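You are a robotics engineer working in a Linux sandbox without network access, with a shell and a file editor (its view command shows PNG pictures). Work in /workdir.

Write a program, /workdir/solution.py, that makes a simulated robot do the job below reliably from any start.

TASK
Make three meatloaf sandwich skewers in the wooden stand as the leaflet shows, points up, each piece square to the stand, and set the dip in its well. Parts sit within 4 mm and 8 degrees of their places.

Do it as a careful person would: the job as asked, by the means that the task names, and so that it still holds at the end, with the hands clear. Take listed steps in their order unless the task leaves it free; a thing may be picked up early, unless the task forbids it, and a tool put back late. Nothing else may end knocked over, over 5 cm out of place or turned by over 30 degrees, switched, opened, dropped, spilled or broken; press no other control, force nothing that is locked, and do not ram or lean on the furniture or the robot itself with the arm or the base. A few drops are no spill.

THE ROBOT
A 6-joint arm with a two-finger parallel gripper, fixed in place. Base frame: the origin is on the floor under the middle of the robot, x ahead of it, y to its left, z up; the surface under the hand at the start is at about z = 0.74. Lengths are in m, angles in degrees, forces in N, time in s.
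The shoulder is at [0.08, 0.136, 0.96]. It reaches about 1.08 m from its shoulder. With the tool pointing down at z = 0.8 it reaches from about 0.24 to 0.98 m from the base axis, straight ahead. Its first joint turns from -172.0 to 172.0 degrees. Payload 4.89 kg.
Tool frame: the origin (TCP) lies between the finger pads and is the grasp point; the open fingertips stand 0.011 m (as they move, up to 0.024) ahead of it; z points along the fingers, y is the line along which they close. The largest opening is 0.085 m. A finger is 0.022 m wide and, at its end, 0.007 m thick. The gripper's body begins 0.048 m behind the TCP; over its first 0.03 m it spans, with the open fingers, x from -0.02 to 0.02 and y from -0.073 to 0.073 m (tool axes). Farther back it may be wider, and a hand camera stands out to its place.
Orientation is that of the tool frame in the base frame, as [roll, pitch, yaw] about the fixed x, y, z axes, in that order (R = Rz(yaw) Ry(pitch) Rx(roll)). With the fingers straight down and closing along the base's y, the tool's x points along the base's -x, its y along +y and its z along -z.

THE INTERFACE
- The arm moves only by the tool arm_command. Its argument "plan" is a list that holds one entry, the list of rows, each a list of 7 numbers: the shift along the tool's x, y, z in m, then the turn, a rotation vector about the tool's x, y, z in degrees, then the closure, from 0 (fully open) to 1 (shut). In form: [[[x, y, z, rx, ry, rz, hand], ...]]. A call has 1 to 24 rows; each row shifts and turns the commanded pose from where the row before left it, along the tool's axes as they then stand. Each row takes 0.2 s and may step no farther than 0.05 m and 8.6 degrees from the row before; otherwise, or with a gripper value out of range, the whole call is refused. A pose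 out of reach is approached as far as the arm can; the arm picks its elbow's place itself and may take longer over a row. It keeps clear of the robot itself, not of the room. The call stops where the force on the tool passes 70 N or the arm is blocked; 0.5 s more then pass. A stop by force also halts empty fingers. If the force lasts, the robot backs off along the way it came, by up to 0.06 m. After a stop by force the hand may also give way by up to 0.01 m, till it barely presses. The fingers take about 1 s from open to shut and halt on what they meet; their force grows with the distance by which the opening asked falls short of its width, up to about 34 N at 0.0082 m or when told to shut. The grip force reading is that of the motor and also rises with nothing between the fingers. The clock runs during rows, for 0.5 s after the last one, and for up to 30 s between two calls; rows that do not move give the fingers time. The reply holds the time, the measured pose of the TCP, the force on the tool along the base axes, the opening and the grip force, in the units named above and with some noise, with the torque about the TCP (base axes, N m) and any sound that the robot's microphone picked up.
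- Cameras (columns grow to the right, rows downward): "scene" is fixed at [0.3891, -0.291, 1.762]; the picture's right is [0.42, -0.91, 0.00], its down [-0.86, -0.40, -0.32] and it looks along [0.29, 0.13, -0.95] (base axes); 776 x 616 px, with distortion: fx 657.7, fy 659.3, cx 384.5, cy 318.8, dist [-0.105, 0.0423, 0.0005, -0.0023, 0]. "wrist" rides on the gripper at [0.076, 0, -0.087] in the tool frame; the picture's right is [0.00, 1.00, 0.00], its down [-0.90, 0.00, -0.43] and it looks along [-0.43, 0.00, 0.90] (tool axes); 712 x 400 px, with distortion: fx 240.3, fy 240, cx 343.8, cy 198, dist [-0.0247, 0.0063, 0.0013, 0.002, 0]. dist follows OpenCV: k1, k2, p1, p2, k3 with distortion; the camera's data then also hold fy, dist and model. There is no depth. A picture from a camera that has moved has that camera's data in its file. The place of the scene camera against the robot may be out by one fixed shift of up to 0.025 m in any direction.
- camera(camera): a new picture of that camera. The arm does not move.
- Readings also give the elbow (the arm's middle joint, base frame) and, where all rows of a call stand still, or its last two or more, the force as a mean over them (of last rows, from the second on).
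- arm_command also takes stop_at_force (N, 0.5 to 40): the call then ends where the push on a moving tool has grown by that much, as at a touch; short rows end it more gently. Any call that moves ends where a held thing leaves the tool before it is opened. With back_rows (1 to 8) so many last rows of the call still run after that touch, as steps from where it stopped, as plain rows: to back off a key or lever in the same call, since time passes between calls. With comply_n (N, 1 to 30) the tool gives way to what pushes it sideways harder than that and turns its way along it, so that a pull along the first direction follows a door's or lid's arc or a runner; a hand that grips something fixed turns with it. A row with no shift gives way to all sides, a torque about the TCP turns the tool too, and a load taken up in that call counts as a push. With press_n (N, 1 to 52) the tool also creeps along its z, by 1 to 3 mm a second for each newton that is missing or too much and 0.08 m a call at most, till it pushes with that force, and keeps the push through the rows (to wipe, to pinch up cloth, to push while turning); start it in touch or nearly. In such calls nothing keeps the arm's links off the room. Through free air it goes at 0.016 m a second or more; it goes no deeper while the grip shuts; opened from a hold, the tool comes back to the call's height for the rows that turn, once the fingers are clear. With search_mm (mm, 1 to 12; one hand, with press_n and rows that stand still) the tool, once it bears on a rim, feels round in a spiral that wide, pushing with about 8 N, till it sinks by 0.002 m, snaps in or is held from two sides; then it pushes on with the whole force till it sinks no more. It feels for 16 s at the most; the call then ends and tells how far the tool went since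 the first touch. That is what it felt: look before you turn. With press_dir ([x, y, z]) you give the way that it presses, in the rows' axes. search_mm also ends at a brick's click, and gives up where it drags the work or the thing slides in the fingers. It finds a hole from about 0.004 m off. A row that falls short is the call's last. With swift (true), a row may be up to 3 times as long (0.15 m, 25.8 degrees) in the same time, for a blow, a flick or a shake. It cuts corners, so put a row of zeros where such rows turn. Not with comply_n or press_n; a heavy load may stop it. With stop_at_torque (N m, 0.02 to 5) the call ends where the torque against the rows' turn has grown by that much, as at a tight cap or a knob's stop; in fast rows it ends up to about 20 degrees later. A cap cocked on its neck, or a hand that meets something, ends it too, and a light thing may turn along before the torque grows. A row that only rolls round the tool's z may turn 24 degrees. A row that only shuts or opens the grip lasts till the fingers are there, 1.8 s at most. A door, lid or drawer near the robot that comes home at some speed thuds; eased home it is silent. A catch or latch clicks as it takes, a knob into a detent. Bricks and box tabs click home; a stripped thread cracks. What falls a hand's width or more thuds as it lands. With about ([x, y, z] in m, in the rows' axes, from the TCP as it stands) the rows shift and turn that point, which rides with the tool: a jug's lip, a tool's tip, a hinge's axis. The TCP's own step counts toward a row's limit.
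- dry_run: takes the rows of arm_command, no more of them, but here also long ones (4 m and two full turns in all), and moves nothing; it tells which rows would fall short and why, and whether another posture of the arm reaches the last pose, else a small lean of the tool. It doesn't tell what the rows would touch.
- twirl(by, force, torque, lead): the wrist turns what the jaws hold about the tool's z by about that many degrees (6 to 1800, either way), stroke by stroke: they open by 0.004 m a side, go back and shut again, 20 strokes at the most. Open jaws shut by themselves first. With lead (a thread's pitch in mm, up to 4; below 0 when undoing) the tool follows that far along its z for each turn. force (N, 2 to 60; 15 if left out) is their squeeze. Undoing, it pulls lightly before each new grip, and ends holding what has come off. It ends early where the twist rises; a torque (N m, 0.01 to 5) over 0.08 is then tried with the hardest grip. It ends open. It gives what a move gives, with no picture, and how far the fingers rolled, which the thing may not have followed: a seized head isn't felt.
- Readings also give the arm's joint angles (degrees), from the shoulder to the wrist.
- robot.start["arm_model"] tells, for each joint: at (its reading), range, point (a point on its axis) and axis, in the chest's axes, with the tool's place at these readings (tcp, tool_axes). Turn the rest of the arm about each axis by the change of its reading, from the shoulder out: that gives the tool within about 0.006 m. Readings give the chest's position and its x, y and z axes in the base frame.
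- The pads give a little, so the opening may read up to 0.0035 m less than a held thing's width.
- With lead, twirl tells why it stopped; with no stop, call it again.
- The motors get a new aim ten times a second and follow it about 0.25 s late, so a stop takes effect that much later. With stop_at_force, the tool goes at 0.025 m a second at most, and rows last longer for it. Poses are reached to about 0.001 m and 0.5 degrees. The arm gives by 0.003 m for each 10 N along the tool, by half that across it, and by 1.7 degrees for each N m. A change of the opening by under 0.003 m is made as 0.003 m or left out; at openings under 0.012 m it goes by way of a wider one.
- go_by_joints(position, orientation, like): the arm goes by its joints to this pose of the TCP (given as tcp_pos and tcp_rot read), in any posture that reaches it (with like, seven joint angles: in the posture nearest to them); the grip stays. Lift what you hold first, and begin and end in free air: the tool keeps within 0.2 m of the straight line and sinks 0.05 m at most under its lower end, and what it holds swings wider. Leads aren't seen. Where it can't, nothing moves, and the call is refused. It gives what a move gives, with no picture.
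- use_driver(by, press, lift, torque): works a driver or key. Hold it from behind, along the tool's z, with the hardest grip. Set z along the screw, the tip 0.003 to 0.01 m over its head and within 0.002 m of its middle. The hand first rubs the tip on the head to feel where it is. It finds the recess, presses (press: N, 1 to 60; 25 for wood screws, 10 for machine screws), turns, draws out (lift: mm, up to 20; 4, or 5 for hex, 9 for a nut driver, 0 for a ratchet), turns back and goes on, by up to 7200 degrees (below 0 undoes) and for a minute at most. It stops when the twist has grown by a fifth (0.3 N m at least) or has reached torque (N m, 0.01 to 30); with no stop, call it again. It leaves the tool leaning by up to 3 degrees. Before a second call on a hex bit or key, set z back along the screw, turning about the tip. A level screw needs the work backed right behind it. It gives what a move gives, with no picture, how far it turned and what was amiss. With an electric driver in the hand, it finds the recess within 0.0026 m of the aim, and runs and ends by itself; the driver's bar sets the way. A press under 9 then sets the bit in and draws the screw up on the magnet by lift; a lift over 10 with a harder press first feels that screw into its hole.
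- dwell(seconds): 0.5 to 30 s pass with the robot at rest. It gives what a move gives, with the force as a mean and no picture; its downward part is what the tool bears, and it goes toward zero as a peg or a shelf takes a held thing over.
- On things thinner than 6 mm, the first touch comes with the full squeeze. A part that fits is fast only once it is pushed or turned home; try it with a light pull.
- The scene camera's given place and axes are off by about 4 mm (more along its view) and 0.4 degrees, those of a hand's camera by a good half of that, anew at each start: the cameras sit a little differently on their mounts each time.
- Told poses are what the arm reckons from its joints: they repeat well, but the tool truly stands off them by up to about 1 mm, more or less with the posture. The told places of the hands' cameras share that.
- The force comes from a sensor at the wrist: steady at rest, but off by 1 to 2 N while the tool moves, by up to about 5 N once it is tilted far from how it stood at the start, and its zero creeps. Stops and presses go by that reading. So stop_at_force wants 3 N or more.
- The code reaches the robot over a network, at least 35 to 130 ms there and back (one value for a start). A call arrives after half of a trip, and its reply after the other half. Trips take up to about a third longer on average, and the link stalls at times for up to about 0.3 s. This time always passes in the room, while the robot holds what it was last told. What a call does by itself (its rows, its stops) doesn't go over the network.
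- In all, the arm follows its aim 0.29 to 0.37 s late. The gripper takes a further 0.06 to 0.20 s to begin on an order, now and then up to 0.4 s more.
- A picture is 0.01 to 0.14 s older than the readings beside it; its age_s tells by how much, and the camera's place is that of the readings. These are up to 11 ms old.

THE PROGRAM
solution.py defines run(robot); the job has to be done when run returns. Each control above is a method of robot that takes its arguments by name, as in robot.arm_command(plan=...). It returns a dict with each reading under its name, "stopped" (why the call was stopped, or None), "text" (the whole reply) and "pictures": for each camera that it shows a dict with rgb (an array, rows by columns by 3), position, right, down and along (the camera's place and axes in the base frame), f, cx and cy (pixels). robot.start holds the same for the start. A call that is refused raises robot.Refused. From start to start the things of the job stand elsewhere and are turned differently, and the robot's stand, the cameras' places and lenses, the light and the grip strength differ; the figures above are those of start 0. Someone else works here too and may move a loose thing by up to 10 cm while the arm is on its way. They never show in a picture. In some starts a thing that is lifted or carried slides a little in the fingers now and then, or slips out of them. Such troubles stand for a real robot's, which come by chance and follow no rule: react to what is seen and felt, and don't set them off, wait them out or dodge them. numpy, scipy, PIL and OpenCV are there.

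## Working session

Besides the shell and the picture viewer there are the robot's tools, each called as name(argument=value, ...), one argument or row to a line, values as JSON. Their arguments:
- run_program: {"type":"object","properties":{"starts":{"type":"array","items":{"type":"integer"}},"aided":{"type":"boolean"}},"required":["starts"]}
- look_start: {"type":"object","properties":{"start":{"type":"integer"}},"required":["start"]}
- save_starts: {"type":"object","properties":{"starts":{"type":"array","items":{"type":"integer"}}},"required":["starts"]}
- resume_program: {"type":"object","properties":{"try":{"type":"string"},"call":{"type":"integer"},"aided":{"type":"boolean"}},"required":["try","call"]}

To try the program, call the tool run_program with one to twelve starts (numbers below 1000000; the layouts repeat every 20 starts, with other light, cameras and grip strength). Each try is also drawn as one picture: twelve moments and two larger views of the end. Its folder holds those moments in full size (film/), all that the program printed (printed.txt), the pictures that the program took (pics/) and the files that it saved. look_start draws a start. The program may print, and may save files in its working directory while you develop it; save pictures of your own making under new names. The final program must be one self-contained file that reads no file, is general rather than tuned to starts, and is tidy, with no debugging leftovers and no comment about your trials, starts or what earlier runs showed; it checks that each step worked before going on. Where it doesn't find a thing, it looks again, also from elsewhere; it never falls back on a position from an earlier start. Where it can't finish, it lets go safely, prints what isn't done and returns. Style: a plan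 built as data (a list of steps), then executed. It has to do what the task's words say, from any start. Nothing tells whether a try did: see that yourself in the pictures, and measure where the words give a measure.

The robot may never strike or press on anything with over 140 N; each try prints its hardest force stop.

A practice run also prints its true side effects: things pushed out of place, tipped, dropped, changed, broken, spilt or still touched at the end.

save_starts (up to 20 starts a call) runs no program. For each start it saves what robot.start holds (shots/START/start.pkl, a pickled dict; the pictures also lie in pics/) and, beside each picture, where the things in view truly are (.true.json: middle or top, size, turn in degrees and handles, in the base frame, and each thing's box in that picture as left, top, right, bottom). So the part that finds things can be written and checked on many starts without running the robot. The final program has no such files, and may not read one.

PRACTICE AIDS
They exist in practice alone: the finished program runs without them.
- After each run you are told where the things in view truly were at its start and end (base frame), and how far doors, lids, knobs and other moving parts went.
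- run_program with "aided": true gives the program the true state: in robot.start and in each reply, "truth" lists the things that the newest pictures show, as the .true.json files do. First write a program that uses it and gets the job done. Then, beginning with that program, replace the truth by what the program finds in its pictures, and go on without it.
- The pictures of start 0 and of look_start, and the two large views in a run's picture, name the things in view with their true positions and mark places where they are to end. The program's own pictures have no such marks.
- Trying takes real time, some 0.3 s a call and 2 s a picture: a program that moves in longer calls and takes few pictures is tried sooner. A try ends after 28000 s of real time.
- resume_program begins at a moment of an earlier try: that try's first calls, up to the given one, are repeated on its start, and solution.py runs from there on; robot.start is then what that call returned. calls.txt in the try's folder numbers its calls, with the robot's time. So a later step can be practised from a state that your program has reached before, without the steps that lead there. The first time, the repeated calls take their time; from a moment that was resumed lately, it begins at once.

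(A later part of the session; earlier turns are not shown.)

```bash
cd /workdir && cat src/e_hand.py src/g_plan.py
```

```text
# --------------------------------------------------------------------------- the arm

FULL_OPENING = 0.085
PAD_HALF_WIDTH = 0.011
PALM = 0.048                        # behind the TCP
CAMERA = np.array([0.076, 0.0, -0.087])
BASE_AXIS = np.array([0.06, 0.0, 0.96])
ARM_SPAN = 0.802                    # shoulder to wrist with the elbow still a little bent
WRIST_ASIDE, WRIST_LINK, WRIST_TO_TCP, WRIST_RADIUS = 0.134, 0.100, 0.242, 0.07
ROLL_LIMIT = 160.0
FIRM = 2.0                          # grip force that is enough for food, which dents from 7 N on
STILL = (0.0,) * 6
HOP = 0.018
HOVER = 0.032                       # over a thing, before taking it and after leaving it


def fingertip(opening):
    """How far the fingertips stand ahead of the TCP."""
    return 0.011 + 0.92 * (np.sqrt(0.05715 ** 2 - (opening / 2 - 0.0049) ** 2) - 0.043)


def heading(axes):
    """The tool's yaw, as in pointing_down."""
    return float(np.degrees(np.arctan2(-axes[0, 1], axes[1, 1])))


def hand_boxes(opening):
    """The hand as boxes (low corner, high corner) in the tool frame; the last three are out of the camera's view."""
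    tip, half = fingertip(opening), opening / 2
    finger = [((-PAD_HALF_WIDTH, half, tip - 0.007), (PAD_HALF_WIDTH, half + 0.0075, tip)),
              ((-PAD_HALF_WIDTH, half, tip - 0.038), (PAD_HALF_WIDTH, half + 0.0125, tip - 0.007)),
              ((-0.02, half, tip - 0.065), (0.02, half + 0.031, tip - 0.038)),
              ((-0.02, half, -0.10), (0.02, min(half + 0.045, 0.074), tip - 0.065))]
    boxes = finger + [((x0, -y1, z0), (x1, -y0, z1)) for (x0, y0, z0), (x1, y1, z1) in finger]
    boxes += [((-0.02, -0.045, -0.08), (0.02, 0.045, -PALM)),
              ((-0.04, -0.04, -0.20), (0.04, 0.04, -0.08)),
              ((0.068, -0.018, -0.12), (0.107, 0.018, -0.078)),
              ((-0.062, -0.022, -0.127), (-0.035, 0.022, -0.078))]
    return np.array(boxes)


def box_points(low, high, spacing=np.inf):
    """Points on the faces of a box; its corners alone if no spacing is given."""
    lines = [np.linspace(a, b, 2 + int((b - a) / spacing)) for a, b in zip(low, high)]
    points = np.stack(np.meshgrid(*lines), -1).reshape(-1, 3)
    return points[(np.isclose(points, low) | np.isclose(points, high)).any(1)]


@lru_cache(maxsize=None)
def hand_points(opening):
    return np.vstack([box_points(low, high, 0.004 if high[2] > -0.02 else 0.009) for low, high in hand_boxes(opening)])


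def wrist_joints(position, axes):
    """The middles of the two wrist housings and the arm's azimuth for a tool pose."""
    last = position - WRIST_TO_TCP * axes[:, 2]
    out = last - BASE_AXIS
    azimuth = np.arctan2(out[1], out[0]) - np.arcsin(min(1.0, WRIST_ASIDE / np.hypot(out[0], out[1])))
    shoulder_axis = np.array([-np.sin(azimuth), np.cos(azimuth), 0.0])
    first = last - WRIST_ASIDE * shoulder_axis - WRIST_LINK * unit(np.cross(axes[:, 2], shoulder_axis))
    return np.array([first, last]), np.degrees(azimuth)


def in_reach(position, axes):
    joints, azimuth = wrist_joints(position, axes)
    return 0.25 < np.linalg.norm(joints[0] - BASE_AXIS) < ARM_SPAN and abs(azimuth - heading(axes)) < ROLL_LIMIT


def drawn_in(position, axes):
    """The position, drawn toward the robot as far as needed to be within the span of the arm."""
    inward = unit(at_height(BASE_AXIS - position, 0.0))
    for _ in range(20):
        excess = np.linalg.norm(wrist_joints(position, axes)[0][0] - BASE_AXIS) - ARM_SPAN
        if excess < 0:
            break
        position = position + inward * (excess + 0.0005)
    return position


def between(start, end, share):
    """The pose at a share of the way between two poses; the tool never turns through its back."""
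    yaws = heading(start[1]), heading(end[1])
    first, last = turn("z", -yaws[0]) @ start[1], turn("z", -yaws[1]) @ end[1]
    lean = Rotation.from_rotvec(share * Rotation.from_matrix(first.T @ last).as_rotvec()).as_matrix()
    return start[0] + share * (end[0] - start[0]), turn("z", yaws[0] + share * (yaws[1] - yaws[0])) @ first @ lean


def route(start, end, step):
    """Poses from one to another, at most a step or a row apart, straight where that keeps them in reach."""
    swing = abs(heading(end[1]) - heading(start[1])) + np.degrees(np.arccos(np.clip(start[1][:, 2] @ end[1][:, 2], -1, 1)))
    count = int(max(1, np.ceil(np.linalg.norm(end[0] - start[0]) / step), np.ceil(swing / 7.5)))
    while True:
        inner = [between(start, end, k / count) for k in range(1, count)]
        poses = [start, *((drawn_in(*pose), pose[1]) for pose in inner), end]
        if count > 200 or max(np.linalg.norm(b[0] - a[0]) for a, b in zip(poses, poses[1:])) < 0.049:
            return poses
        count += 1 + count // 4


class Hand:
    """Moves the tool to poses in the base frame and keeps track of the commanded pose and of what is held."""

    def __init__(self, robot):
        self.robot = robot
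        self.reading = robot.start
        self.position, self.axes = self.measured()
        self.opening = FULL_OPENING
        self.mount = np.zeros(6)
        self.load = None            # what is held, as a Block in the tool frame

    def measured(self):
        axes = Rotation.from_euler("xyz", self.reading["tcp_rot"], degrees=True).as_matrix()
        return np.array(self.reading["tcp_pos"], float), axes

    def command(self, rows, **options):
        """Run rows with the present opening; gives the reason if something stopped the arm."""
        closure = float(np.clip(1 - self.opening / FULL_OPENING, 0, 1))
        try:
            self.reading = self.robot.arm_command(plan=[[[*map(float, row), closure] for row in rows]], **options)
        except self.robot.Refused as refusal:
            raise Trouble(f"the robot refused a move ({refusal})") from refusal
        stopped = self.reading["stopped"]
        if stopped:
            self.position, self.axes = self.measured()
            dbg('stopped', stopped[:60], self.reading['force'], self.position, self.reading['width'], self.reading['finger_force'])
        return stopped

    def move(self, position, axes=None, step=0.045, force=None):
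        """Go to a pose; with a force, stop at a touch.  Tells whether the pose was reached."""
        end = np.array(position, float), self.axes if axes is None else axes
        options = {} if force is None else {"stop_at_force": force}
        for _ in range(8):
            poses = route((self.position, self.axes), end, step)[:24]
            rows = [[*(a[1].T @ (b[0] - a[0])), *Rotation.from_matrix(a[1].T @ b[1]).as_rotvec(degrees=True)]
                    for a, b in zip(poses, poses[1:])]
            stopped = self.command(rows + [STILL], **options)
            on_track = not stopped and np.linalg.norm(self.measured()[0] - poses[-1][0]) < 0.004
            self.position, self.axes = between(poses[-1], self.measured(), 0.3 if on_track else 1.0)
            self.mind_load()
            if on_track and poses[-1] is end:
                return True
            if stopped and "left the tool" not in stopped:
                break
        if force is None:
            raise Trouble(f"the arm did not get there ({stopped or 'out of reach'})")
        return False

    def shift(self, way, step=0.012, force=None):
        return self.move(drawn_in(self.position + way, self.axes), step=step, force=force)

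    def carry(self, position, axes):
        """Go to a pose.  A skewer hangs far enough to catch on things if it slides, so it is taken there in hops.

        Gives how far it has slid; the hand has risen by as much.
        """
        if self.load is None or self.load.kind is not SKEWER or abs(self.slant) > 10:
            self.move(position, axes)
            return 0.0
        slid = 0.0
        for spot, tool_axes in route((self.position, self.axes), (position, axes), HOP)[1:]:
            slid += self.make_up_for_slide()
            self.move(spot + UP * slid, tool_axes)
        return slid + self.make_up_for_slide()

    def make_up_for_slide(self):
        """Look at the held skewer's point and rise by as much as it has slid; gives that length."""
        slide = sight_point(self.look(), self.to_base(self.load))
        dbg('point', None if slide is None else round(slide * 1000, 1), round(float(sight_point.wedge.max()), 2))
        if slide is None or slide < 0.003:
            return 0.0
        self.load.top = self.load.point(z=-slide)
        self.shift(UP * slide)
        return slide

    def set_opening(self, opening):
        self.opening = float(np.clip(opening, 0.0, FULL_OPENING))
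        self.command([STILL] * 2)

    def close_on(self, kind):
        """Close for a light hold; tells whether the opening then suits such a thing."""
        for opening in kind.grips:
            if opening != kind.grips[0]:
                self.set_opening(kind.width + 0.004)        # the jaws make no small changes
            self.set_opening(opening)
            self.command([STILL])
            dbg('grip', kind.name, round(opening * 1000, 1), self.reading['width'], self.reading['finger_force'], self.reading['force'])
            if self.reading["finger_force"] > FIRM:
                break
        return max(kind.width - 0.005, kind.width / 2) < self.reading["width"] < kind.width + 0.003

    def mind_load(self):
        """Notice the loss of what is held; where the fingers do not feel it clearly, look for it."""
        if self.load is not None:
            felt = self.reading["width"] > self.opening + 0.0006 and self.reading["finger_force"] > FIRM
            if not felt and (self.load.kind is SKEWER or self.sight_load() is None):
                name, self.load = self.load.kind.name, None
                raise Trouble(f"the {name} slipped out of the fingers")

    def hold(self, thing):
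        """Note a thing as held: the pads have centred it and turned it square to themselves."""
        self.load = self.to_tool(thing)
        self.load = Block.of(thing.kind, self.load.top * [1, 0, 1], turn("y", 180.0 + self.slant))

    def release(self, opening):
        self.load = None
        self.set_opening(opening)

    def sight_load(self):
        """How far a picture puts the held thing from its noted place, in the tool frame; None if it is not seen."""
        held = self.to_base(self.load)
        top = sight_top(self.look(), held, 0.010)
        dbg('load', held.kind.name, self.load.top * 1000, None if top is None else self.measured()[1].T @ (top - held.top) * 1000, self.reading['finger_force'])
        return None if top is None else self.measured()[1].T @ (top - held.top)

    def sees_load(self):
        """Whether the thing just gripped is seen near its noted place, which is then corrected."""
        off = self.sight_load()
        if off is None or np.linalg.norm(off) > 0.004:
            return False
        self.load.top = self.load.top + off
        return True

    def load_stays(self):
        """Whether the held thing is still between the pads.  One that seems nearer to the camera has slid down."""
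        off = self.sight_load()
        if off is None or abs(off[1]) > 0.002 or not -0.0025 < off[0] < 0.007:
            return False
        if off[0] > 0.0015:
            sight = self.load.top + off - CAMERA
            off = off - sight * off[0] / sight[0]
        self.load.top = self.load.top + off
        return True

    def check_load(self):
        if not self.load_stays():
            raise Trouble(f"the {self.load.kind.name} has shifted in the fingers")

    @property
    def slant(self):
        """How far the held thing is turned about the closing axis from standing upright under the hand."""
        return float(np.degrees(np.arctan2(-self.load.axes[0, 2], -self.load.axes[2, 2])))

    def outline(self):
        """Points on the hand and on what it holds, in the tool frame."""
        points = hand_points(self.opening)
        return points if self.load is None else np.vstack([points, self.load.surface()])

    def to_tool(self, block):
        position, axes = self.measured()
        return Block(axes.T @ (block.top - position), axes.T @ block.axes, block.size, block.is_round, block.kind)

    def to_base(self, block):
        position, axes = self.measured()
        return Block(position + axes @ block.top, axes @ block.axes, block.size, block.is_round, block.kind)

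    def pose_for(self, top, axes):
        """The tool pose that gives the held thing this pose."""
        tool_axes = axes @ self.load.axes.T
        return top - tool_axes @ self.load.top, tool_axes

    def look(self):
        position, axes = self.measured()
        picture = self.robot.camera(camera="wrist")["pictures"]["wrist"]
        boxes = hand_boxes(self.reading["width"])[:-3]
        return View(picture, self.mount, [position + box_points(*box) @ axes.T for box in boxes])

    def look_past_load(self):
        view = self.look()
        if self.load is not None:
            view.cover(self.to_base(self.load).surface())
        return view


# --------------------------------------------------------------------------- the plan

@dataclass
class Step:
    aim: str
    action: Callable
    check: Callable
    arguments: tuple = ()


LAYERS = ((TOAST,) * 3, (MEATLOAF,) * 3, (TOMATO, CHEESE, CUCUMBER), (TOAST,) * 3)     # from the end without the well
PLAN = [
    Step("find the stand", Cell.locate_stand, Cell.stand_is_known),
    Step("find the rack and the parts", Cell.map_board, Cell.board_is_mapped),
    *(Step(f"stand skewer {place + 1} in its hole", Cell.plant_skewer, Cell.skewer_stands, (place,)) for place in range(3)),
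    *(Step(f"thread {kind.name} on skewer {place + 1} as layer {level + 1}", Cell.thread, Cell.piece_is_on,
           (place, level, kind))
      for level, layer in enumerate(LAYERS) for place, kind in enumerate(layer)),
    Step("set the dip in its well", Cell.set_dip, Cell.dip_is_in),
    Step("take the hand away", Cell.withdraw, Cell.hand_is_clear),
]
ATTEMPTS = 6


def attempt(aim, action, *arguments):
    """The action's result; if it meets trouble, say so and give None."""
    try:
        return action(*arguments)
    except (Trouble, ValueError, LookupError) as trouble:
        if not isinstance(trouble, Trouble): print(_tb.format_exc()) #DBG
        print(f"{aim}: {trouble}")


def carry_out(cell, step):
    """Try a step until its check passes."""
    for _ in range(ATTEMPTS):
        dbg('STEP', step.aim, cell.hand.reading['clock'])
        attempt(step.aim, step.action, cell, *step.arguments)
        for _ in range(ATTEMPTS):
            if cell.hand.load is not None:
                attempt("free the hand", cell.lay_down)
        if attempt(step.aim, step.check, cell, *step.arguments):
            return True
    return False


def run(robot):
    cell = Cell(robot)
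    for index, step in enumerate(PLAN):
        if not carry_out(cell, step):
            attempt("let go", cell.let_go)
            print("Not done:", "; ".join(later.aim for later in PLAN[index:]))
            return
    print("The three skewers and the dip are in the stand.")
```

```bash
cd /workdir && sed -n 1,380p src/f_job.py
```

```text
# --------------------------------------------------------------------------- the work

LOOKOUTS = ((0.54, -0.12, 1.12), (0.54, 0.20, 1.12), (0.50, -0.42, 1.12), (0.36, -0.10, 1.15), (0.68, -0.10, 1.12))
LOOK_HEIGHT = 0.130                 # of the TCP over the stand: a held piece clears the skewers
SURVEY_HEIGHT = 0.280
SURVEYS = (                         # TCP places from the middle of the stand; later sets fill the gaps
    [(-0.06, y) for y in (0.33, 0.11, -0.11, -0.33)] + [(0.10, y) for y in (-0.33, -0.11, 0.11, 0.33)],
    [(0.02, y) for y in (0.44, 0.22, 0.0, -0.22, -0.44)] + [(-0.16, y) for y in (-0.44, -0.22, 0.0, 0.22, 0.44)],
    [(0.18, y) for y in (0.55, 0.36, 0.18, 0.0, -0.18, -0.36, -0.55)] + [(-0.10, y) for y in (-0.55, 0.55)])
CALIBRATION_POSES = (               # x, y, z from the middle hole; yaw, pitch
    (0.00, 0.00, 0.125, 0, 0), (0.01, 0.00, 0.075, 0, 0), (0.00, 0.00, 0.125, 0, -25), (0.04, 0.00, 0.125, 0, 25),
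    (0.01, 0.06, 0.125, 45, 0), (0.02, 0.06, 0.125, 90, 0), (0.01, -0.06, 0.125, -45, 0), (0.02, -0.06, 0.125, -90, 0))
ROUND_SKEWER = ((-0.06, -0.085), (-0.065, 0.0), (-0.06, 0.085))    # camera places from what is looked at
BESIDE = ((-0.07, -0.09), (-0.07, 0.09))
FURTHER = ((-0.02, -0.11), (-0.12, 0.0), (-0.02, 0.11))
STRAY_SEARCH = ((0.05, 0.03), (-0.10, 0.03), (0.02, 0.24), (0.02, -0.20))
ROUND_STRAY = ((0.035, -0.05), (-0.035, -0.05), (-0.035, 0.05), (0.035, 0.05))     # along it and across it
TOUCH = 3.5
CREEP = 0.0012                      # row length where a touch would dent something
SKEWER_GRIP = 0.032                 # below its point
SKEWER_OPENING = 0.018
RACK_SLOTS = (1, 0, -1)
PROBES = sorted(((0.0011 * along, 0.001 * across) for along in range(-4, 5) for across in (0, -1, 1)),
                key=lambda probe: np.hypot(probe[0], 1.8 * probe[1]))    # along the pads and across them
SQUARE_ENOUGH = 6.0


@dataclass
class Grasp:
    position: np.ndarray
    axes: np.ndarray
    opening: float
    merit: float


def is_handy(thing):
    """Whether the arm reaches a thing in a way by which it can be put in its place, without reaching over it."""
    pitches = (-45, 45) if thing.kind is SKEWER else (0,)
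    turns = [thing.axes @ pointing_down(spin, pitch) for spin in (0, 180) for pitch in pitches]
    return any(axes[2, 2] < -0.6 and axes[0, 2] > -0.1 and in_reach(thing.middle + UP * 0.05, axes) for axes in turns)


class Cell:
    """What is known of the table, and the actions that the plan is made of."""

    def __init__(self, robot):
        self.hand = Hand(robot)
        self.stand = self.board = self.rack = self.clutter = self.cast = None
        self.things = []                                # the loose ones
        self.unfound = 0                                # how many the last full search did not find
        self.twist = 0                                  # turn of the jaws on round things, new for each try
        self.racked = RACK_SLOTS                        # slots of the rack that hold a skewer
        self.shafts = {}                                # skewers in the stand, by place
        self.stacks = [[] for _ in STAND_HOLES]         # the pieces on each, as last seen

    # ---- room to move

    def stack_top(self, place):
        return stand_holes(self.stand)[place] + UP * sum(piece.kind.height for piece in self.stacks[place])

    @property
    def stacked(self):
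        return [piece for stack in self.stacks for piece in stack]

    @property
    def point_z(self):
        return self.stand.top[2] - STAND_HOLE_DEPTH + SKEWER.height

    def obstacles(self):
        rod = np.array([0.012, 0.012, SKEWER.height])
        points = [self.rack.point(y=slot * RACK_PITCH, z=SKEWER.height - RACK_SIZE[2]) for slot in self.racked]
        points += [at_height(self.stack_top(place), self.point_z) for place in self.shafts]
        rods = [Block(point, np.eye(3), rod, True) for point in points]
        return [self.stand, self.rack, *self.things, *self.stacked, *rods]

    def room(self, points, position, axes, blocks):
        """The least gap between the blocks and points that ride with the tool, or the wrist."""
        points = position + points @ axes.T
        joints, _ = wrist_joints(position, axes)
        gaps = [self.clutter.distance(points).min() + 0.002, self.clutter.distance(joints).min() - WRIST_RADIUS]
        for block in blocks:
            reach = np.linalg.norm(block.size) / 2
            if flat_distance(block.middle, position) < reach + 0.25:
                near = points[points[:, 2] < block.top[2] + reach * np.sin(np.radians(block.tilt)) + 0.02]
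                gaps += [block.distance(near).min(initial=1.0), block.distance(joints).min() - WRIST_RADIUS]
        return min(gaps)

    def ground_gap(self, points, position, axes):
        points = position + points @ axes.T
        return min(self.board.distance(points).min(), points[:, 2].min() - self.clutter.table_z)

    def travel(self, position, axes):
        """Go to a pose clear of everything, and low for as long as possible, so that nothing has far to fall."""
        hand = self.hand
        points, blocks = hand.outline(), self.obstacles()
        tallest = max((kind.height for kind in [thing.kind for thing in self.things] + self.missing()), default=0.006)
        poses = route((hand.position, hand.axes), (at_height(position, hand.position[2]), axes), 0.012)
        level = max(hand.position[2], *(self.board.top[2] + tallest + 0.006 - (points @ pose[1][2]).min() for pose in poses))
        levels = []
        for spot, tool_axes in poses:
            while level < self.point_z + 0.14 and self.room(points, at_height(spot, level), tool_axes, blocks) < 0.01:
                level += 0.01
            levels.append(level)
        legs = [(position, axes, max(level, position[2]))]
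        last_low = max(0, levels.count(levels[0]) - 3)
        if hand.load is not None and legs[0][2] > levels[0] + 0.02 and flat_distance(poses[last_low][0], hand.position) > 0.04:
            legs.insert(0, (*poses[last_low], levels[0]))
        slid = 0.0
        for spot, tool_axes, level in legs:
            if level + slid > hand.position[2] + 0.002:
                hand.shift(UP * (level + slid - hand.position[2]), step=0.045)
            if spot is not position or level > position[2] + 0.001:
                slid += hand.carry(drawn_in(at_height(spot, level + slid), tool_axes), tool_axes)
        hand.carry(position + UP * slid, axes)

    # ---- looking

    def view_from(self, spot, target):
        """A picture of a target with the camera as near to a spot as there is room for and the hand not in the way."""
        points, blocks = self.hand.outline(), self.obstacles()
        best = None
        for yaw in self.stand.yaw + np.arange(-120, 121, 30):
            axes = pointing_down(yaw)
            for rise in np.arange(0.0, 0.16, 0.02):
                position = drawn_in(spot + UP * rise - axes @ CAMERA, axes)
                if self.room(points, position, axes, blocks) > 0.012:
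                    break
            if in_reach(position, axes):
                camera = position + axes @ CAMERA
                sight = axes.T @ (target - camera)
                ahead = np.degrees(np.arctan2(-sight[0], sight[2]))
                cost = np.linalg.norm(camera - spot) + 0.01 * max(0, ahead - 24, -4 - ahead) + 0.0004 * abs(yaw)
                if best is None or cost < best[0]:
                    best = cost, position, axes
        if best is None:
            raise Trouble("a place to look from is out of reach")
        self.travel(*best[1:])
        return self.hand.look_past_load()

    def views_of(self, target, offsets, height=LOOK_HEIGHT):
        """Pictures of a target from camera places given as offsets in the stand's axes."""
        height += self.stand.top[2] - CAMERA[2]
        spots = [at_height(target + self.stand.axes[:, :2] @ offset, height) for offset in offsets]
        if flat_distance(spots[-1], self.hand.position) < flat_distance(spots[0], self.hand.position):
            spots.reverse()
        return [self.view_from(spot, target) for spot in spots]

    def take_stock(self, views, covered=lambda point: True):
        """Replace what is known of the loose things, where the views cover them, by what they show."""
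        def wanted(point):
            core = point - UP * 0.005 + circle(0.012, 8)
            return (covered(point) and all(flat_distance(point, self.stack_top(place)) > 0.008 for place in self.shafts)
                    and all(block.distance(core).min() > -0.002 for block in (self.stand, *self.stacked)))

        self.things = [thing for thing in self.things if not covered(thing.top)]
        self.things += find_foods(views, self.board, self.stand, self.cast, wanted, self.missing())
        foods = [thing for thing in self.things if thing.kind is not DIP]
        pot = find_pot(views, self.board, foods + self.stacked)
        if pot is not None and covered(pot.top):
            self.things = foods + [pot]

    def inspect(self, thing):
        """Look closely at a thing and at what lies round it, from more sides if it does not show at once."""
        def covered(point):
            showing = [view for view in views if view.sees(point + circle(0.016, 8)).all()
                       and flat_distance(view.position, point) < 1.05 * (view.position[2] - point[2])]
            return len(showing) > 1

        views = []
        facing = 0.15 * self.stand.axes[:, :2].T @ thing.axes[:, 2]
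        for offsets in (BESIDE, FURTHER):
            views += self.views_of(thing.top, offsets + facing)
            self.take_stock(views, covered)
            found = [other for other in self.things if other.kind is thing.kind and flat_distance(other.top, thing.top) < 0.11]
            if found and thing not in found and np.linalg.norm(views[0].position - views[-1].position) > 0.1:
                break
        return [other for other in found if other is not thing]

    def survey_views(self, places):
        hand, axes = self.hand, pointing_down(self.stand.yaw)
        height = self.stand.top[2] + SURVEY_HEIGHT
        hand.move(drawn_in(at_height(hand.position, height), hand.axes))
        views = []
        for x, y in places:
            hand.move(drawn_in(self.stand.point(x, y, SURVEY_HEIGHT), axes), axes)
            views.append(hand.look_past_load())
        return views

    def missing(self):
        """The kinds of the parts that are not accounted for."""
        known = [thing.kind for thing in (*self.things, *self.stacked, self.hand.load) if thing is not None]
        return [kind for kind in (*FOODS, DIP) for _ in range(kind.count - known.count(kind))]

    def look_everywhere(self, views=()):
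        """Go over the table, from ever more places, until every part is accounted for."""
        views = list(views)
        for places in SURVEYS[1 if views else 0:]:
            views += self.survey_views(places)
            self.take_stock(views)
            dbg('look_everywhere', len(self.things), [kind.name for kind in self.missing()])
            self.unfound = len(self.missing())
            if not self.unfound:
                return

    def is_stand_moved(self, stand):
        return np.linalg.norm(stand_holes(stand) - stand_holes(self.stand), axis=1).max() > 0.0015

    def shows_stand(self, views):
        """Whether views show the stand in its known place."""
        stand = fit_stand(views, self.stand, 0.002)
        return stand is not None and not self.is_stand_moved(stand)

    def refind_stand(self):
        """Find the stand anew; if it has been moved, so have the pieces on it."""
        rough = find_stand(*self.survey_views([(0.0, 0.0)]))
        if rough is not None:
            yaw = self.stand.yaw + wrap(rough.yaw - self.stand.yaw, 180)
            rough = Block(at_height(rough.top, self.stand.top[2]), turn("z", yaw), STAND_SIZE)
            stand = fit_stand(self.views_of(rough.top, FURTHER), rough, 0.009)
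            if stand is not None and self.is_stand_moved(stand):
                dbg('stand moved', self.stand.local(stand.top) * 1000, stand.yaw - self.stand.yaw)
                for piece in self.stacked:
                    piece.top, piece.axes = stand.point(*self.stand.local(piece.top)), stand.axes @ self.stand.axes.T @ piece.axes
                self.stand = stand

    def views_on_stand(self, spot, offsets):
        """Pictures of a spot given in the stand's axes, after making sure of where the stand is."""
        stand = self.stand
        views = self.views_of(stand.point(*spot), offsets)
        if not self.shows_stand(views):
            self.refind_stand()
        return views if self.stand is stand else self.views_of(self.stand.point(*spot), offsets)

    # ---- taking and leaving things

    def grasp_at(self, thing, axes, pitch, shift, blocks):
        """The best grasp of a thing with these tool axes, shifted sideways from its middle; None if there is none."""
        normal, width = thing.axes[:, 2], thing.kind.width
        corner = np.array([PAD_HALF_WIDTH * np.sign(normal @ axes[:, 0]) * -1, 0.0, fingertip(width)])
        anchor = corner * [min(1.0, abs(pitch) / 40), 0, 1]
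        sunk = -normal @ (axes @ (corner - anchor)) if pitch else 0.0
        aside = shift * np.cross(axes[:, 1], normal)
        full = min(0.014, 0.68 * thing.kind.height + 0.0005)
        for overlap in np.arange(full, 0.0045, -0.001):
            position = thing.top - normal * (overlap - sunk) + aside - axes @ anchor
            if not in_reach(position, axes) or not in_reach(position + normal * HOVER, axes):
                return None
            if min(self.ground_gap(hand_points(width + more), position, axes) for more in (0, 0.012)) > 0.0018:
                break
        else:
            return None
        best = None
        for gap in (0.006, 0.004, 0.0025):
            points = hand_points(width + 2 * gap)
            room = min(self.room(points, position + normal * back, axes, blocks) for back in (0, HOVER / 2))
            merit = min(gap, room) - 0.6 * (full - overlap) - 0.0001 * abs(pitch) - 0.2 * abs(shift) - 4e-6 * abs(heading(axes))
            if room > 0.0005 and (best is None or merit > best.merit):
                best = Grasp(position, axes, width + 2 * gap, merit)
            if room > gap:
                break
        return best

    def best_grasp(self, thing):
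        """The grasp that leaves the fingers most room; square on and centred where that is possible."""
        blocks = [block for block in self.obstacles() if block is not thing]
        best = None
        for pitch in (0, -12, 12, -20, 20, -28, 28, -36, 36):
            for shift in (0.0,) if thing.is_round else (0.0, -0.004, 0.004, -0.008, 0.008):
                if best is None or best.merit < 0.005 - 0.0001 * abs(pitch) - 0.2 * abs(shift):
                    for spin in range(self.twist, 360, 36) if thing.is_round else range(0, 360, 90):
                        grasp = self.grasp_at(thing, thing.axes @ pointing_down(spin, pitch), pitch, shift, blocks)
                        if grasp is not None and (best is None or grasp.merit > best.merit):
                            best = grasp
        return best

    def choose(self, kind):
        """The loose thing of this kind that is easiest to take, as seen from close by just now, and its grasp."""
        def easiest(things):
            pairs = [(thing, self.best_grasp(thing)) for thing in things if thing.kind is kind]
            return max(pairs, key=lambda pair: pair[1].merit if pair[1] else -1, default=(None, None))

        self.twist = (self.twist + 15) % 36
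        if len(self.missing()) > self.unfound or all(thing.kind is not kind for thing in self.things):
            self.look_everywhere()
        thing, _ = easiest(self.things)
        if thing is None:
            raise Trouble(f"no {kind.name} is to be seen")
        thing, grasp = easiest(self.inspect(thing))
        if thing is None:
            raise Trouble(f"the {kind.name} is not where it was")
        if grasp is None:
            raise Trouble(f"the fingers cannot get at the {kind.name}")
        return thing, grasp

    def close_round(self, thing, grasp, hover):
        """Come down on a thing from a hover and take hold of it."""
        hand, kind, normal = self.hand, thing.kind, thing.axes[:, 2]
        if not (hand.move(grasp.position + normal * 0.016, step=0.005, force=TOUCH)
                and hand.move(grasp.position, step=CREEP, force=TOUCH)):
            hand.move(hover, step=0.012)
            raise Trouble(f"a finger met something at the {kind.name}")
        if not hand.close_on(kind):
            hand.set_opening(grasp.opening)
            hand.move(hover, step=0.012)
            raise Trouble(f"the fingers did not close on the {kind.name}")
        hand.hold(thing)

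    def take(self, thing, grasp):
        hand, kind = self.hand, thing.kind
        dbg('take', kind.name, thing.top, 'yaw %.1f tilt %.1f' % (thing.yaw, thing.tilt), 'heading %.1f' % heading(grasp.axes), 'lean %.1f' % np.degrees(np.arccos(min(1, -grasp.axes[:, 2] @ thing.axes[:, 2]))), 'open %.1f merit %.1f' % (grasp.opening * 1000, grasp.merit * 1000))
        hover = grasp.position + thing.axes[:, 2] * HOVER
        hand.set_opening(grasp.opening)
        self.travel(hover, grasp.axes)
        if not lies_as_known(hand.look(), thing):
            raise Trouble(f"the {kind.name} is not where it was")
        self.close_round(thing, grasp, hover)
        if not hand.sees_load():
            hand.release(grasp.opening)
            hand.move(hover, step=0.012)
            raise Trouble(f"the {kind.name} is not between the fingers")
        self.things = [other for other in self.things if other is not thing]
        hand.move(hover, step=0.012)
        hand.check_load()

    def lay_down(self):
        """Set the held thing on the nearest free part of the board, lying as flat as the hand allows."""
        hand, blocks = self.hand, self.obstacles()
        kind, points = hand.load.kind, hand.outline()
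        rest = np.copysign(90.0, hand.slant) if kind is SKEWER else 0.0
        tilt = turn("y", hand.slant + np.clip(rest - hand.slant, -45, 45))
        spots = plane_grid(self.board.top, (0.4, 0.4), 0.01).reshape(-1, 3)
        free = np.min([-self.board.beside(spots) + 0.015, *(block.beside(spots) for block in blocks)], axis=0)
        cost = np.linalg.norm(spots - hand.position, axis=1) + 15 * np.maximum(0, 0.06 - free)
        for spot in spots[np.argsort(cost)[:400]]:
            for yaw in sorted(range(-150, 151, 30), key=lambda yaw: abs(yaw - heading(hand.axes))):
                thing = Block.of(kind, np.zeros(3), turn("z", yaw) @ tilt)
                thing.top = spot - at_height(thing.middle, thing.surface()[:, 2].min())
                position, axes = hand.pose_for(thing.top, thing.axes)
                if (in_reach(position + UP * 0.08, axes) and is_handy(thing)
                        and self.room(points, position, axes, blocks) > 0.008):
                    return self.lay_as(thing)
        raise Trouble(f"there is no room to put the {kind.name} down")

    def lay_as(self, thing):
        hand = self.hand
        dbg('lay_as', thing.kind.name, thing.middle, thing.yaw, thing.tilt)
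        position, axes = hand.pose_for(thing.top, thing.axes)
        self.travel(position + UP * HOVER, axes)
        if hand.move(position + UP * 0.014, step=0.004, force=TOUCH):
            hand.move(position + UP * 0.0003, step=CREEP, force=TOUCH)
        hand.release(thing.kind.width + 0.010)
        self.things.append(thing)
        hand.shift(UP * 0.06)

    def fetch(self, kind):
        """Take a thing of this kind; one that can be reached only at too great a slant is first laid better."""
        for _ in range(3):
            if kind is SKEWER:
                self.take_skewer()
            else:
                self.take(*self.choose(kind))
            if abs(self.hand.slant) < kind.slant:
                return
            self.lay_down()
        raise Trouble(f"the {kind.name} cannot be taken straight enough")

    def roomiest(self, top, yaws):
        """Of the given turns for the held thing at a place, the one that leaves the hand most room."""
        blocks = [block for block in self.obstacles() if block is not self.stand and flat_distance(block.top, top) > 0.01]

        def merit(axes):
            pose = self.hand.pose_for(top, axes)
            room = self.room(hand_points(self.hand.opening + 0.012), *pose, blocks)
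            reached = in_reach(*pose) and in_reach(pose[0] + UP * 0.08, pose[1])
            return min(room, 0.015) - 1e-5 * abs(heading(pose[1]) - heading(self.hand.axes)) - (not reached)

        return max((self.stand.axes @ turn("z", yaw) for yaw in yaws), key=merit)

    def bring_over(self, mouth, yaws=range(-180, 180, 15)):
        """Hold the load upright a little above a hole."""
```

```bash
cd /workdir && sed -n 380,720p src/f_job.py
```

```text
        """Hold the load upright a little above a hole."""
        height = self.hand.load.size[2]
        axes = self.roomiest(mouth + UP * (height - 0.02), yaws)
        self.travel(*self.hand.pose_for(mouth + UP * (height + 0.018), axes))

    def sink(self, mouth, depth):
        """Lower the held thing into the hole under it; tells whether it went in.

        Where it lands on the rim it is lifted and set down a little aside, as rubbing would drag the stand.
        """
        hand = self.hand
        across = unit(at_height(hand.axes[:, 1], 0.0))

        def foot():
            held = hand.to_base(hand.load)
            return held.point(z=-held.size[2]) - mouth

        for along_pads, across_pads in PROBES:
            aim = along_pads * np.cross(across, UP) + across_pads * across + UP * 0.003
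            for _ in range(3):
                if np.linalg.norm(aim - foot()) > 0.0004 and not hand.shift(aim - foot(), step=0.004, force=TOUCH):
                    hand.load.top = hand.load.top - hand.axes.T @ UP * foot()[2]       # it hangs lower than was noted
                    hand.shift(UP * 0.003, step=0.004)
            start = foot() #DBG
            if hand.shift(-UP * (foot()[2] + 0.005), step=CREEP, force=TOUCH):
                hand.shift(-UP * (foot()[2] + depth - 0.0005), step=0.002, force=TOUCH)
            dbg('sunk', (along_pads, across_pads), start * 1000, foot() * 1000, hand.reading['force'])
            if foot()[2] < -0.35 * depth:
                return True
            hand.shift(UP * max(0.004, 0.003 - foot()[2]), step=0.004)
        hand.shift(UP * 0.015)
        return False

    def leave(self, opening):
        """Let go of a thing that stands in a hole and draw the hand off it."""
        self.hand.release(opening)
        self.hand.shift(UP * (SKEWER_GRIP + 0.04), step=0.015)

    # ---- step: find the stand and calibrate the camera on it

    def locate_stand(self):
        hand = self.hand
        hand.move(at_height(hand.position, max(hand.position[2], LOOKOUTS[0][2] - 0.04)))
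        for lookout in LOOKOUTS:
            hand.move(lookout, pointing_down(0))
            rough = find_stand(hand.look())
            if rough is not None:
                hand.move(rough.point(z=LOOK_HEIGHT + 0.02), pointing_down(rough.yaw))
                stand = orient_stand(hand.look(), rough)
                if stand is not None:
                    break
                hand.move(at_height(hand.position, lookout[2]))
        else:
            raise Trouble("the stand is not to be seen")
        views = []
        for x, y, z, yaw, pitch in CALIBRATION_POSES:
            pose = stand_holes(stand)[1] + rough.axes @ [x, y, z], pointing_down(rough.yaw + yaw, pitch)
            if in_reach(*pose):
                hand.move(*pose)
                views.append(hand.look())
        result = calibrate(views, stand)
        if result is None:
            raise Trouble("the holes of the stand do not show clearly")
        hand.mount, self.stand = result
        dbg('stand', self.stand.top, self.stand.yaw, hand.mount[:3] * 1000, np.degrees(hand.mount[3:]))

    def stand_is_known(self):
        return self.stand is not None

    # ---- step: map the board

    def map_board(self):
        views = []
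        for places in SURVEYS:
            views += self.survey_views(places)
            self.board = find_board(views, self.stand)
            self.rack = self.board and find_rack(views, self.stand, self.board)
            if self.rack is not None:
                break
        else:
            raise Trouble("the board with the rack of skewers is not to be seen")
        self.cast = colour_cast(views, self.board)
        self.take_stock(views)
        dbg('stock', len(self.things), [kind.name for kind in self.missing()], self.cast, self.stand.local(self.rack.top))
        if self.missing():
            self.look_everywhere(views)
        self.clutter = Clutter(views, self.board, self.things)

    def board_is_mapped(self):
        return self.clutter is not None

    # ---- step: stand a skewer in the stand

    def take_skewer(self):
        """Take the next skewer from the rack, or from wherever it has got to."""
        slot, *self.racked = RACK_SLOTS[len(self.shafts):]
        pivot = self.rack.point(y=slot * RACK_PITCH, z=-RACK_SIZE[2] / 2)
        views = self.views_of(pivot + UP * 0.05, ROUND_SKEWER)
        if not self.shows_stand(views):
            self.refind_stand()
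        shaft = fit_shaft(views, pivot, self.rack.top[2] + 0.006, self.board.top[2] + SKEWER.height - SKEWER_POINT, 0.004)
        if shaft is None or not self.take_from_rack(shaft):
            self.take_stray(self.search_stray())

    def take_from_rack(self, shaft):
        """Draw a skewer out of the rack; tells whether the fingers got hold of it."""
        hand, axes = self.hand, pointing_down(self.rack.yaw)
        slope = axes[:2, 0] * (shaft.slope @ axes[:2, 0])      # the jaws take out the rest of the lean
        skewer = Block.of(SKEWER, Shaft(shaft.pivot, slope).at(self.board.top[2] + SKEWER.height), tipped((-slope[1], slope[0])))
        grip = skewer.point(z=-SKEWER_GRIP)
        hand.set_opening(SKEWER_OPENING)
        self.travel(grip + UP * (SKEWER_GRIP + 0.04), axes)
        if not (hand.move(grip, step=0.005, force=TOUCH) and hand.close_on(SKEWER)):
            self.leave(SKEWER_OPENING)
            return False
        hand.hold(skewer)
        hand.shift(UP * (RACK_SIZE[2] + 0.02), step=0.008)
        return True

    def views_past_blocks(self, *arguments):
        views = self.views_of(*arguments)
        for view in views:
            view.screens = self.stand, self.rack
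        return views

    def search_stray(self):
        """Look for a skewer that is neither in its slot nor in its hole, and then at it from close by."""
        places = [thing.middle for thing in self.things if thing.kind is SKEWER]
        self.things = [thing for thing in self.things if thing.kind is not SKEWER]
        self.hand.set_opening(FULL_OPENING)
        for place in places + [self.stand.point(x, y) for x, y in STRAY_SEARCH]:
            place, blocks = at_height(place, self.stand.top[2]), [self.board, *self.obstacles()]
            skewer = find_stray(self.views_past_blocks(place, BESIDE + FURTHER), place, blocks, self.clutter)
            if skewer is not None and skewer.axes[2, 2] < UPRIGHT:
                skewer = self.inspect_stray(skewer)
            if skewer is not None:
                self.things.append(skewer)
                return skewer
        raise Trouble("the skewer is not to be seen")

    def inspect_stray(self, guess):
        """A lying skewer as seen from close by; None if it does not show there."""
        offsets = [self.stand.axes[:, :2].T @ guess.axes @ [0.0, across, along] for along, across in ROUND_STRAY]
        self.things.append(guess)
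        views = self.views_past_blocks(guess.middle, offsets, guess.middle[2] - self.stand.top[2] + 0.045)
        self.things.remove(guess)
        skewer, support = fit_stray(views, shaft_line(guess))
        dbg('stray', guess.middle, '->', skewer.middle, skewer.axes[:, 2], skewer.tilt, support)
        axis = np.linspace(*shaft_line(skewer), 12)
        gap = min(self.ground_gap(axis, np.zeros(3), np.eye(3)), self.stand.distance(axis).min())
        skewer.top = skewer.top + UP * max(0.0, SKEWER.width / 2 - gap)        # its shadow makes it seem lower
        return skewer if support > 0.25 else None

    def stray_grasp(self, skewer):
        """A grasp by which a skewer can be stood up, or else one by which it can be laid elsewhere; or None."""
        blocks = [self.board, *(block for block in self.obstacles() if block is not skewer)]
        best = None
        for spin, pitch in product((0, 180), (0, 25, -25, 40, -40, 50, -50, 70, -70, 90, -90, 110, -110)):
            axes = skewer.axes @ pointing_down(spin, pitch)
            past = np.cross(axes[:, 1], skewer.axes[:, 2])
            past *= np.copysign(1.0, past @ axes[:, 2])
            corner = axes @ [np.copysign(PAD_HALF_WIDTH, past @ axes[:, 0]) * (abs(pitch) != 90), 0.0, fingertip(SKEWER.width)]
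            stands_up = abs(pitch) < SKEWER.slant
            for below, depth, gap in product(np.arange(0.02, 0.065 if stands_up else 0.095, 0.01), (0.008, 0.0025), (0.005, 0.0025)):
                merit = 0.02 * stands_up + 0.3 * depth + gap - 0.03 * abs(below - 0.04) - 2e-5 * abs(pitch) - 4e-6 * abs(heading(axes))
                position = skewer.point(z=-below) + depth * past - corner
                if (axes[2, 2] < -0.6 and (best is None or merit > best.merit)
                        and in_reach(position, axes) and in_reach(position + UP * 0.06, axes)):
                    points = hand_points(SKEWER.width + 2 * gap)
                    spread = [position + UP * 0.003 + aside * axes[:, 1] for aside in (-0.001, 0.001)]
                    if all(min(self.room(points, spot, axes, blocks), self.ground_gap(points, spot, axes)) > 0.001 for spot in spread):
                        best = Grasp(position, axes, SKEWER.width + 2 * gap, merit)
        return best

    def take_stray(self, skewer):
        """Come down astride a skewer until the fingertips feel what it lies on, and lift it."""
        hand, grasp = self.hand, self.stray_grasp(skewer)
        if grasp is None:
            raise Trouble("the fingers cannot get at the skewer")
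        dbg('take stray', grasp.position, heading(grasp.axes), np.degrees(np.arccos(min(1,-grasp.axes[:, 2] @ skewer.axes[:, 2]))), grasp.opening, grasp.merit)
        way = skewer.axes[:, 2] if skewer.axes[2, 2] > UPRIGHT else UP
        hand.set_opening(grasp.opening)
        self.travel(grasp.position + way * 0.06, grasp.axes)
        if not (hand.move(grasp.position + way * 0.008, step=0.005, force=TOUCH)
                and hand.move(grasp.position - way * 0.002, step=CREEP / 2, force=TOUCH)):
            hand.shift(way * 0.0007)
        dbg('down', (hand.measured()[0] - grasp.position) * 1000)
        if (hand.position - grasp.position) @ way > 0.005 or not hand.close_on(SKEWER):
            hand.set_opening(grasp.opening)
            hand.shift(way * 0.06)
            raise Trouble("the fingers did not get hold of the skewer")
        hand.hold(skewer)
        self.things.remove(skewer)
        hand.shift(way * 0.04, step=0.006)

    def plant_skewer(self, place):
        self.fetch(SKEWER)
        hole = stand_holes(self.stand)[place]
        self.bring_over(hole)
        seen = centre_dot(self.hand.look(), hole, STAND_HOLE, reach=0.003)
        dbg('hole', None if seen is None else (seen - hole) * 1000)
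        if not self.sink(hole if seen is None else seen, STAND_HOLE_DEPTH):
            raise Trouble("the skewer did not go into its hole")
        self.leave(SKEWER_OPENING)

    def skewer_stands(self, place):
        """Look for the skewer in a hole of the stand and note how it leans."""
        for offsets in (ROUND_SKEWER, FURTHER):
            views = self.views_on_stand((0.0, STAND_HOLES[place], 0.055), offsets)
            pivot = self.stand.point(y=STAND_HOLES[place], z=-STAND_HOLE_DEPTH / 2)
            shaft = fit_shaft(views, pivot, self.stack_top(place)[2] + 0.005, self.point_z - SKEWER_POINT, 0.0012)
            if shaft is not None:
                self.shafts[place] = shaft
                return True
            if offsets is ROUND_SKEWER:
                self.refind_stand()
        return False

    # ---- step: thread a piece

    def pierce(self, place, axes):
        """Bring the held piece over a skewer's point and down until the point is through."""
        hand, height = self.hand, self.hand.load.size[2]
        point = self.shafts[place].at(self.point_z)
        self.travel(*hand.pose_for(point + UP * (height + 0.016), axes))
        hand.check_load()
        hand.move(*hand.pose_for(point + UP * (height + 0.003), axes), step=0.006)
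        if not (hand.move(*hand.pose_for(point + UP * (height - 0.006), axes), step=CREEP, force=TOUCH)
                and hand.move(*hand.pose_for(point + UP * 0.001, axes), step=0.002, force=TOUCH)
                and hand.load_stays()):
            hand.shift(UP * (height + 0.015), step=0.004)
            raise Trouble("the piece did not go over the skewer's point")

    def thread(self, place, level, kind):
        hand = self.hand
        if len(self.stacks[place]) > level:
            return self.square_up(self.stacks[place][level])
        if not self.skewer_stands(place):
            raise Trouble("the skewer is not to be seen")
        self.fetch(kind)
        top = self.stack_top(place) + UP * kind.height
        axes = self.roomiest(top + UP * 0.01, (90, -90))
        self.pierce(place, axes)
        position, _ = hand.pose_for(top + UP * 0.0008, axes)
        position[2] = max(position[2], self.point_z - PALM + 0.002)
        hand.load = None                                    # the skewer keeps it from here on
        self.stacks[place].append(Block.of(kind, top, axes))
        if hand.move(position + UP * 0.004, step=0.004, force=TOUCH):
            hand.move(position, step=CREEP, force=TOUCH)
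        dbg('release', (hand.measured()[0] - position) * 1000, hand.reading['force'])
        hand.set_opening(kind.width + 0.008)
        hand.shift(UP * (self.point_z + 0.035 - hand.position[2]), step=0.02)

    def askew(self, piece):
        return 0.0 if piece.is_round else wrap(piece.yaw - self.stand.yaw, 90)

    def square_up(self, piece):
        """Turn a piece on its skewer until it is square to the stand."""
        hand, askew = self.hand, self.askew(piece)
        if abs(askew) < SQUARE_ENOUGH:
            return
        grasp = self.best_grasp(piece)
        if grasp is None:
            raise Trouble(f"the fingers cannot get at the {piece.kind.name} to turn it")
        hover = grasp.position + UP * (self.point_z + 0.01 - piece.top[2])
        hand.set_opening(grasp.opening)
        self.travel(hover, grasp.axes)
        self.close_round(piece, grasp, hover)
        position, axes = hand.pose_for(piece.top + UP * 0.001, turn("z", heading(hand.axes) - askew))
        hand.load = None
        hand.move(position, axes, step=0.002, force=TOUCH)
        hand.set_opening(grasp.opening)
        hand.shift(hover - grasp.position)

    def is_accounted_for(self, kind):
        """Whether all things of a kind are known to be somewhere, if need be after a search."""
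        if kind in self.missing():
            self.look_everywhere()
        return kind not in self.missing()

    def piece_is_on(self, place, level, kind):
        """Look for a piece at its level of a stack; tells whether it lies there, square to the stand."""
        stack = self.stacks[place]
        if len(stack) == level and self.is_accounted_for(kind):
            return False
        spot = 0.0, STAND_HOLES[place], sum(piece.size[2] for piece in (*stack[:level], kind))
        for offsets in (BESIDE, FURTHER):
            views = self.views_on_stand(spot, offsets)
            piece = fit_stacked(views, kind, self.stand.point(*spot), self.cast)
            if piece is not None:
                stack[level:] = [piece]
                return abs(self.askew(piece)) < SQUARE_ENOUGH
        if len(stack) > level:
            piece = stack.pop()
            if not self.is_accounted_for(kind):
                stack.append(piece)
        return False

    # ---- step: set the dip in its well

    def set_dip(self):
        self.fetch(DIP)
        well = self.stand.point(y=STAND_WELL)
        self.bring_over(well, (90, -90))
        self.hand.check_load()
        if not self.sink(well, WELL_DEPTH):
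            raise Trouble("the pot did not go into the well")
        self.leave(DIP.width + 0.010)

    def dip_is_in(self):
        spot = 0.0, STAND_WELL, DIP.height - WELL_DEPTH
        for offsets in (ROUND_SKEWER, FURTHER):
            views = self.views_on_stand(spot, offsets)
            pot, support = fit_pot(views, self.stand.point(*spot))
            dbg('pot', (pot.top - self.stand.point(*spot)) * 1000, pot.tilt, support)
            if support > 0.35 and np.linalg.norm(pot.top - self.stand.point(*spot)) < 0.004 and pot.tilt < 6:
                return True
            if offsets is ROUND_SKEWER:
                self.refind_stand()
        return False

    # ---- step: take the hand away

    def withdraw(self):
        self.travel(self.stand.point(x=-0.10, z=SURVEY_HEIGHT), pointing_down(self.stand.yaw))

    def let_go(self):
        """Set down what is still held, just where it is, and raise the hand."""
        hand = self.hand
        if hand.load is not None:
            hand.shift(UP * (TABLE_Z - hand.position[2]), step=0.003, force=TOUCH)
            hand.release(hand.opening + 0.014)
        hand.move(drawn_in(at_height(hand.position, LOOKOUTS[0][2]), hand.axes))

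    def hand_is_clear(self):
        return self.hand.load is None and self.hand.measured()[0][2] > self.point_z + 0.1
```

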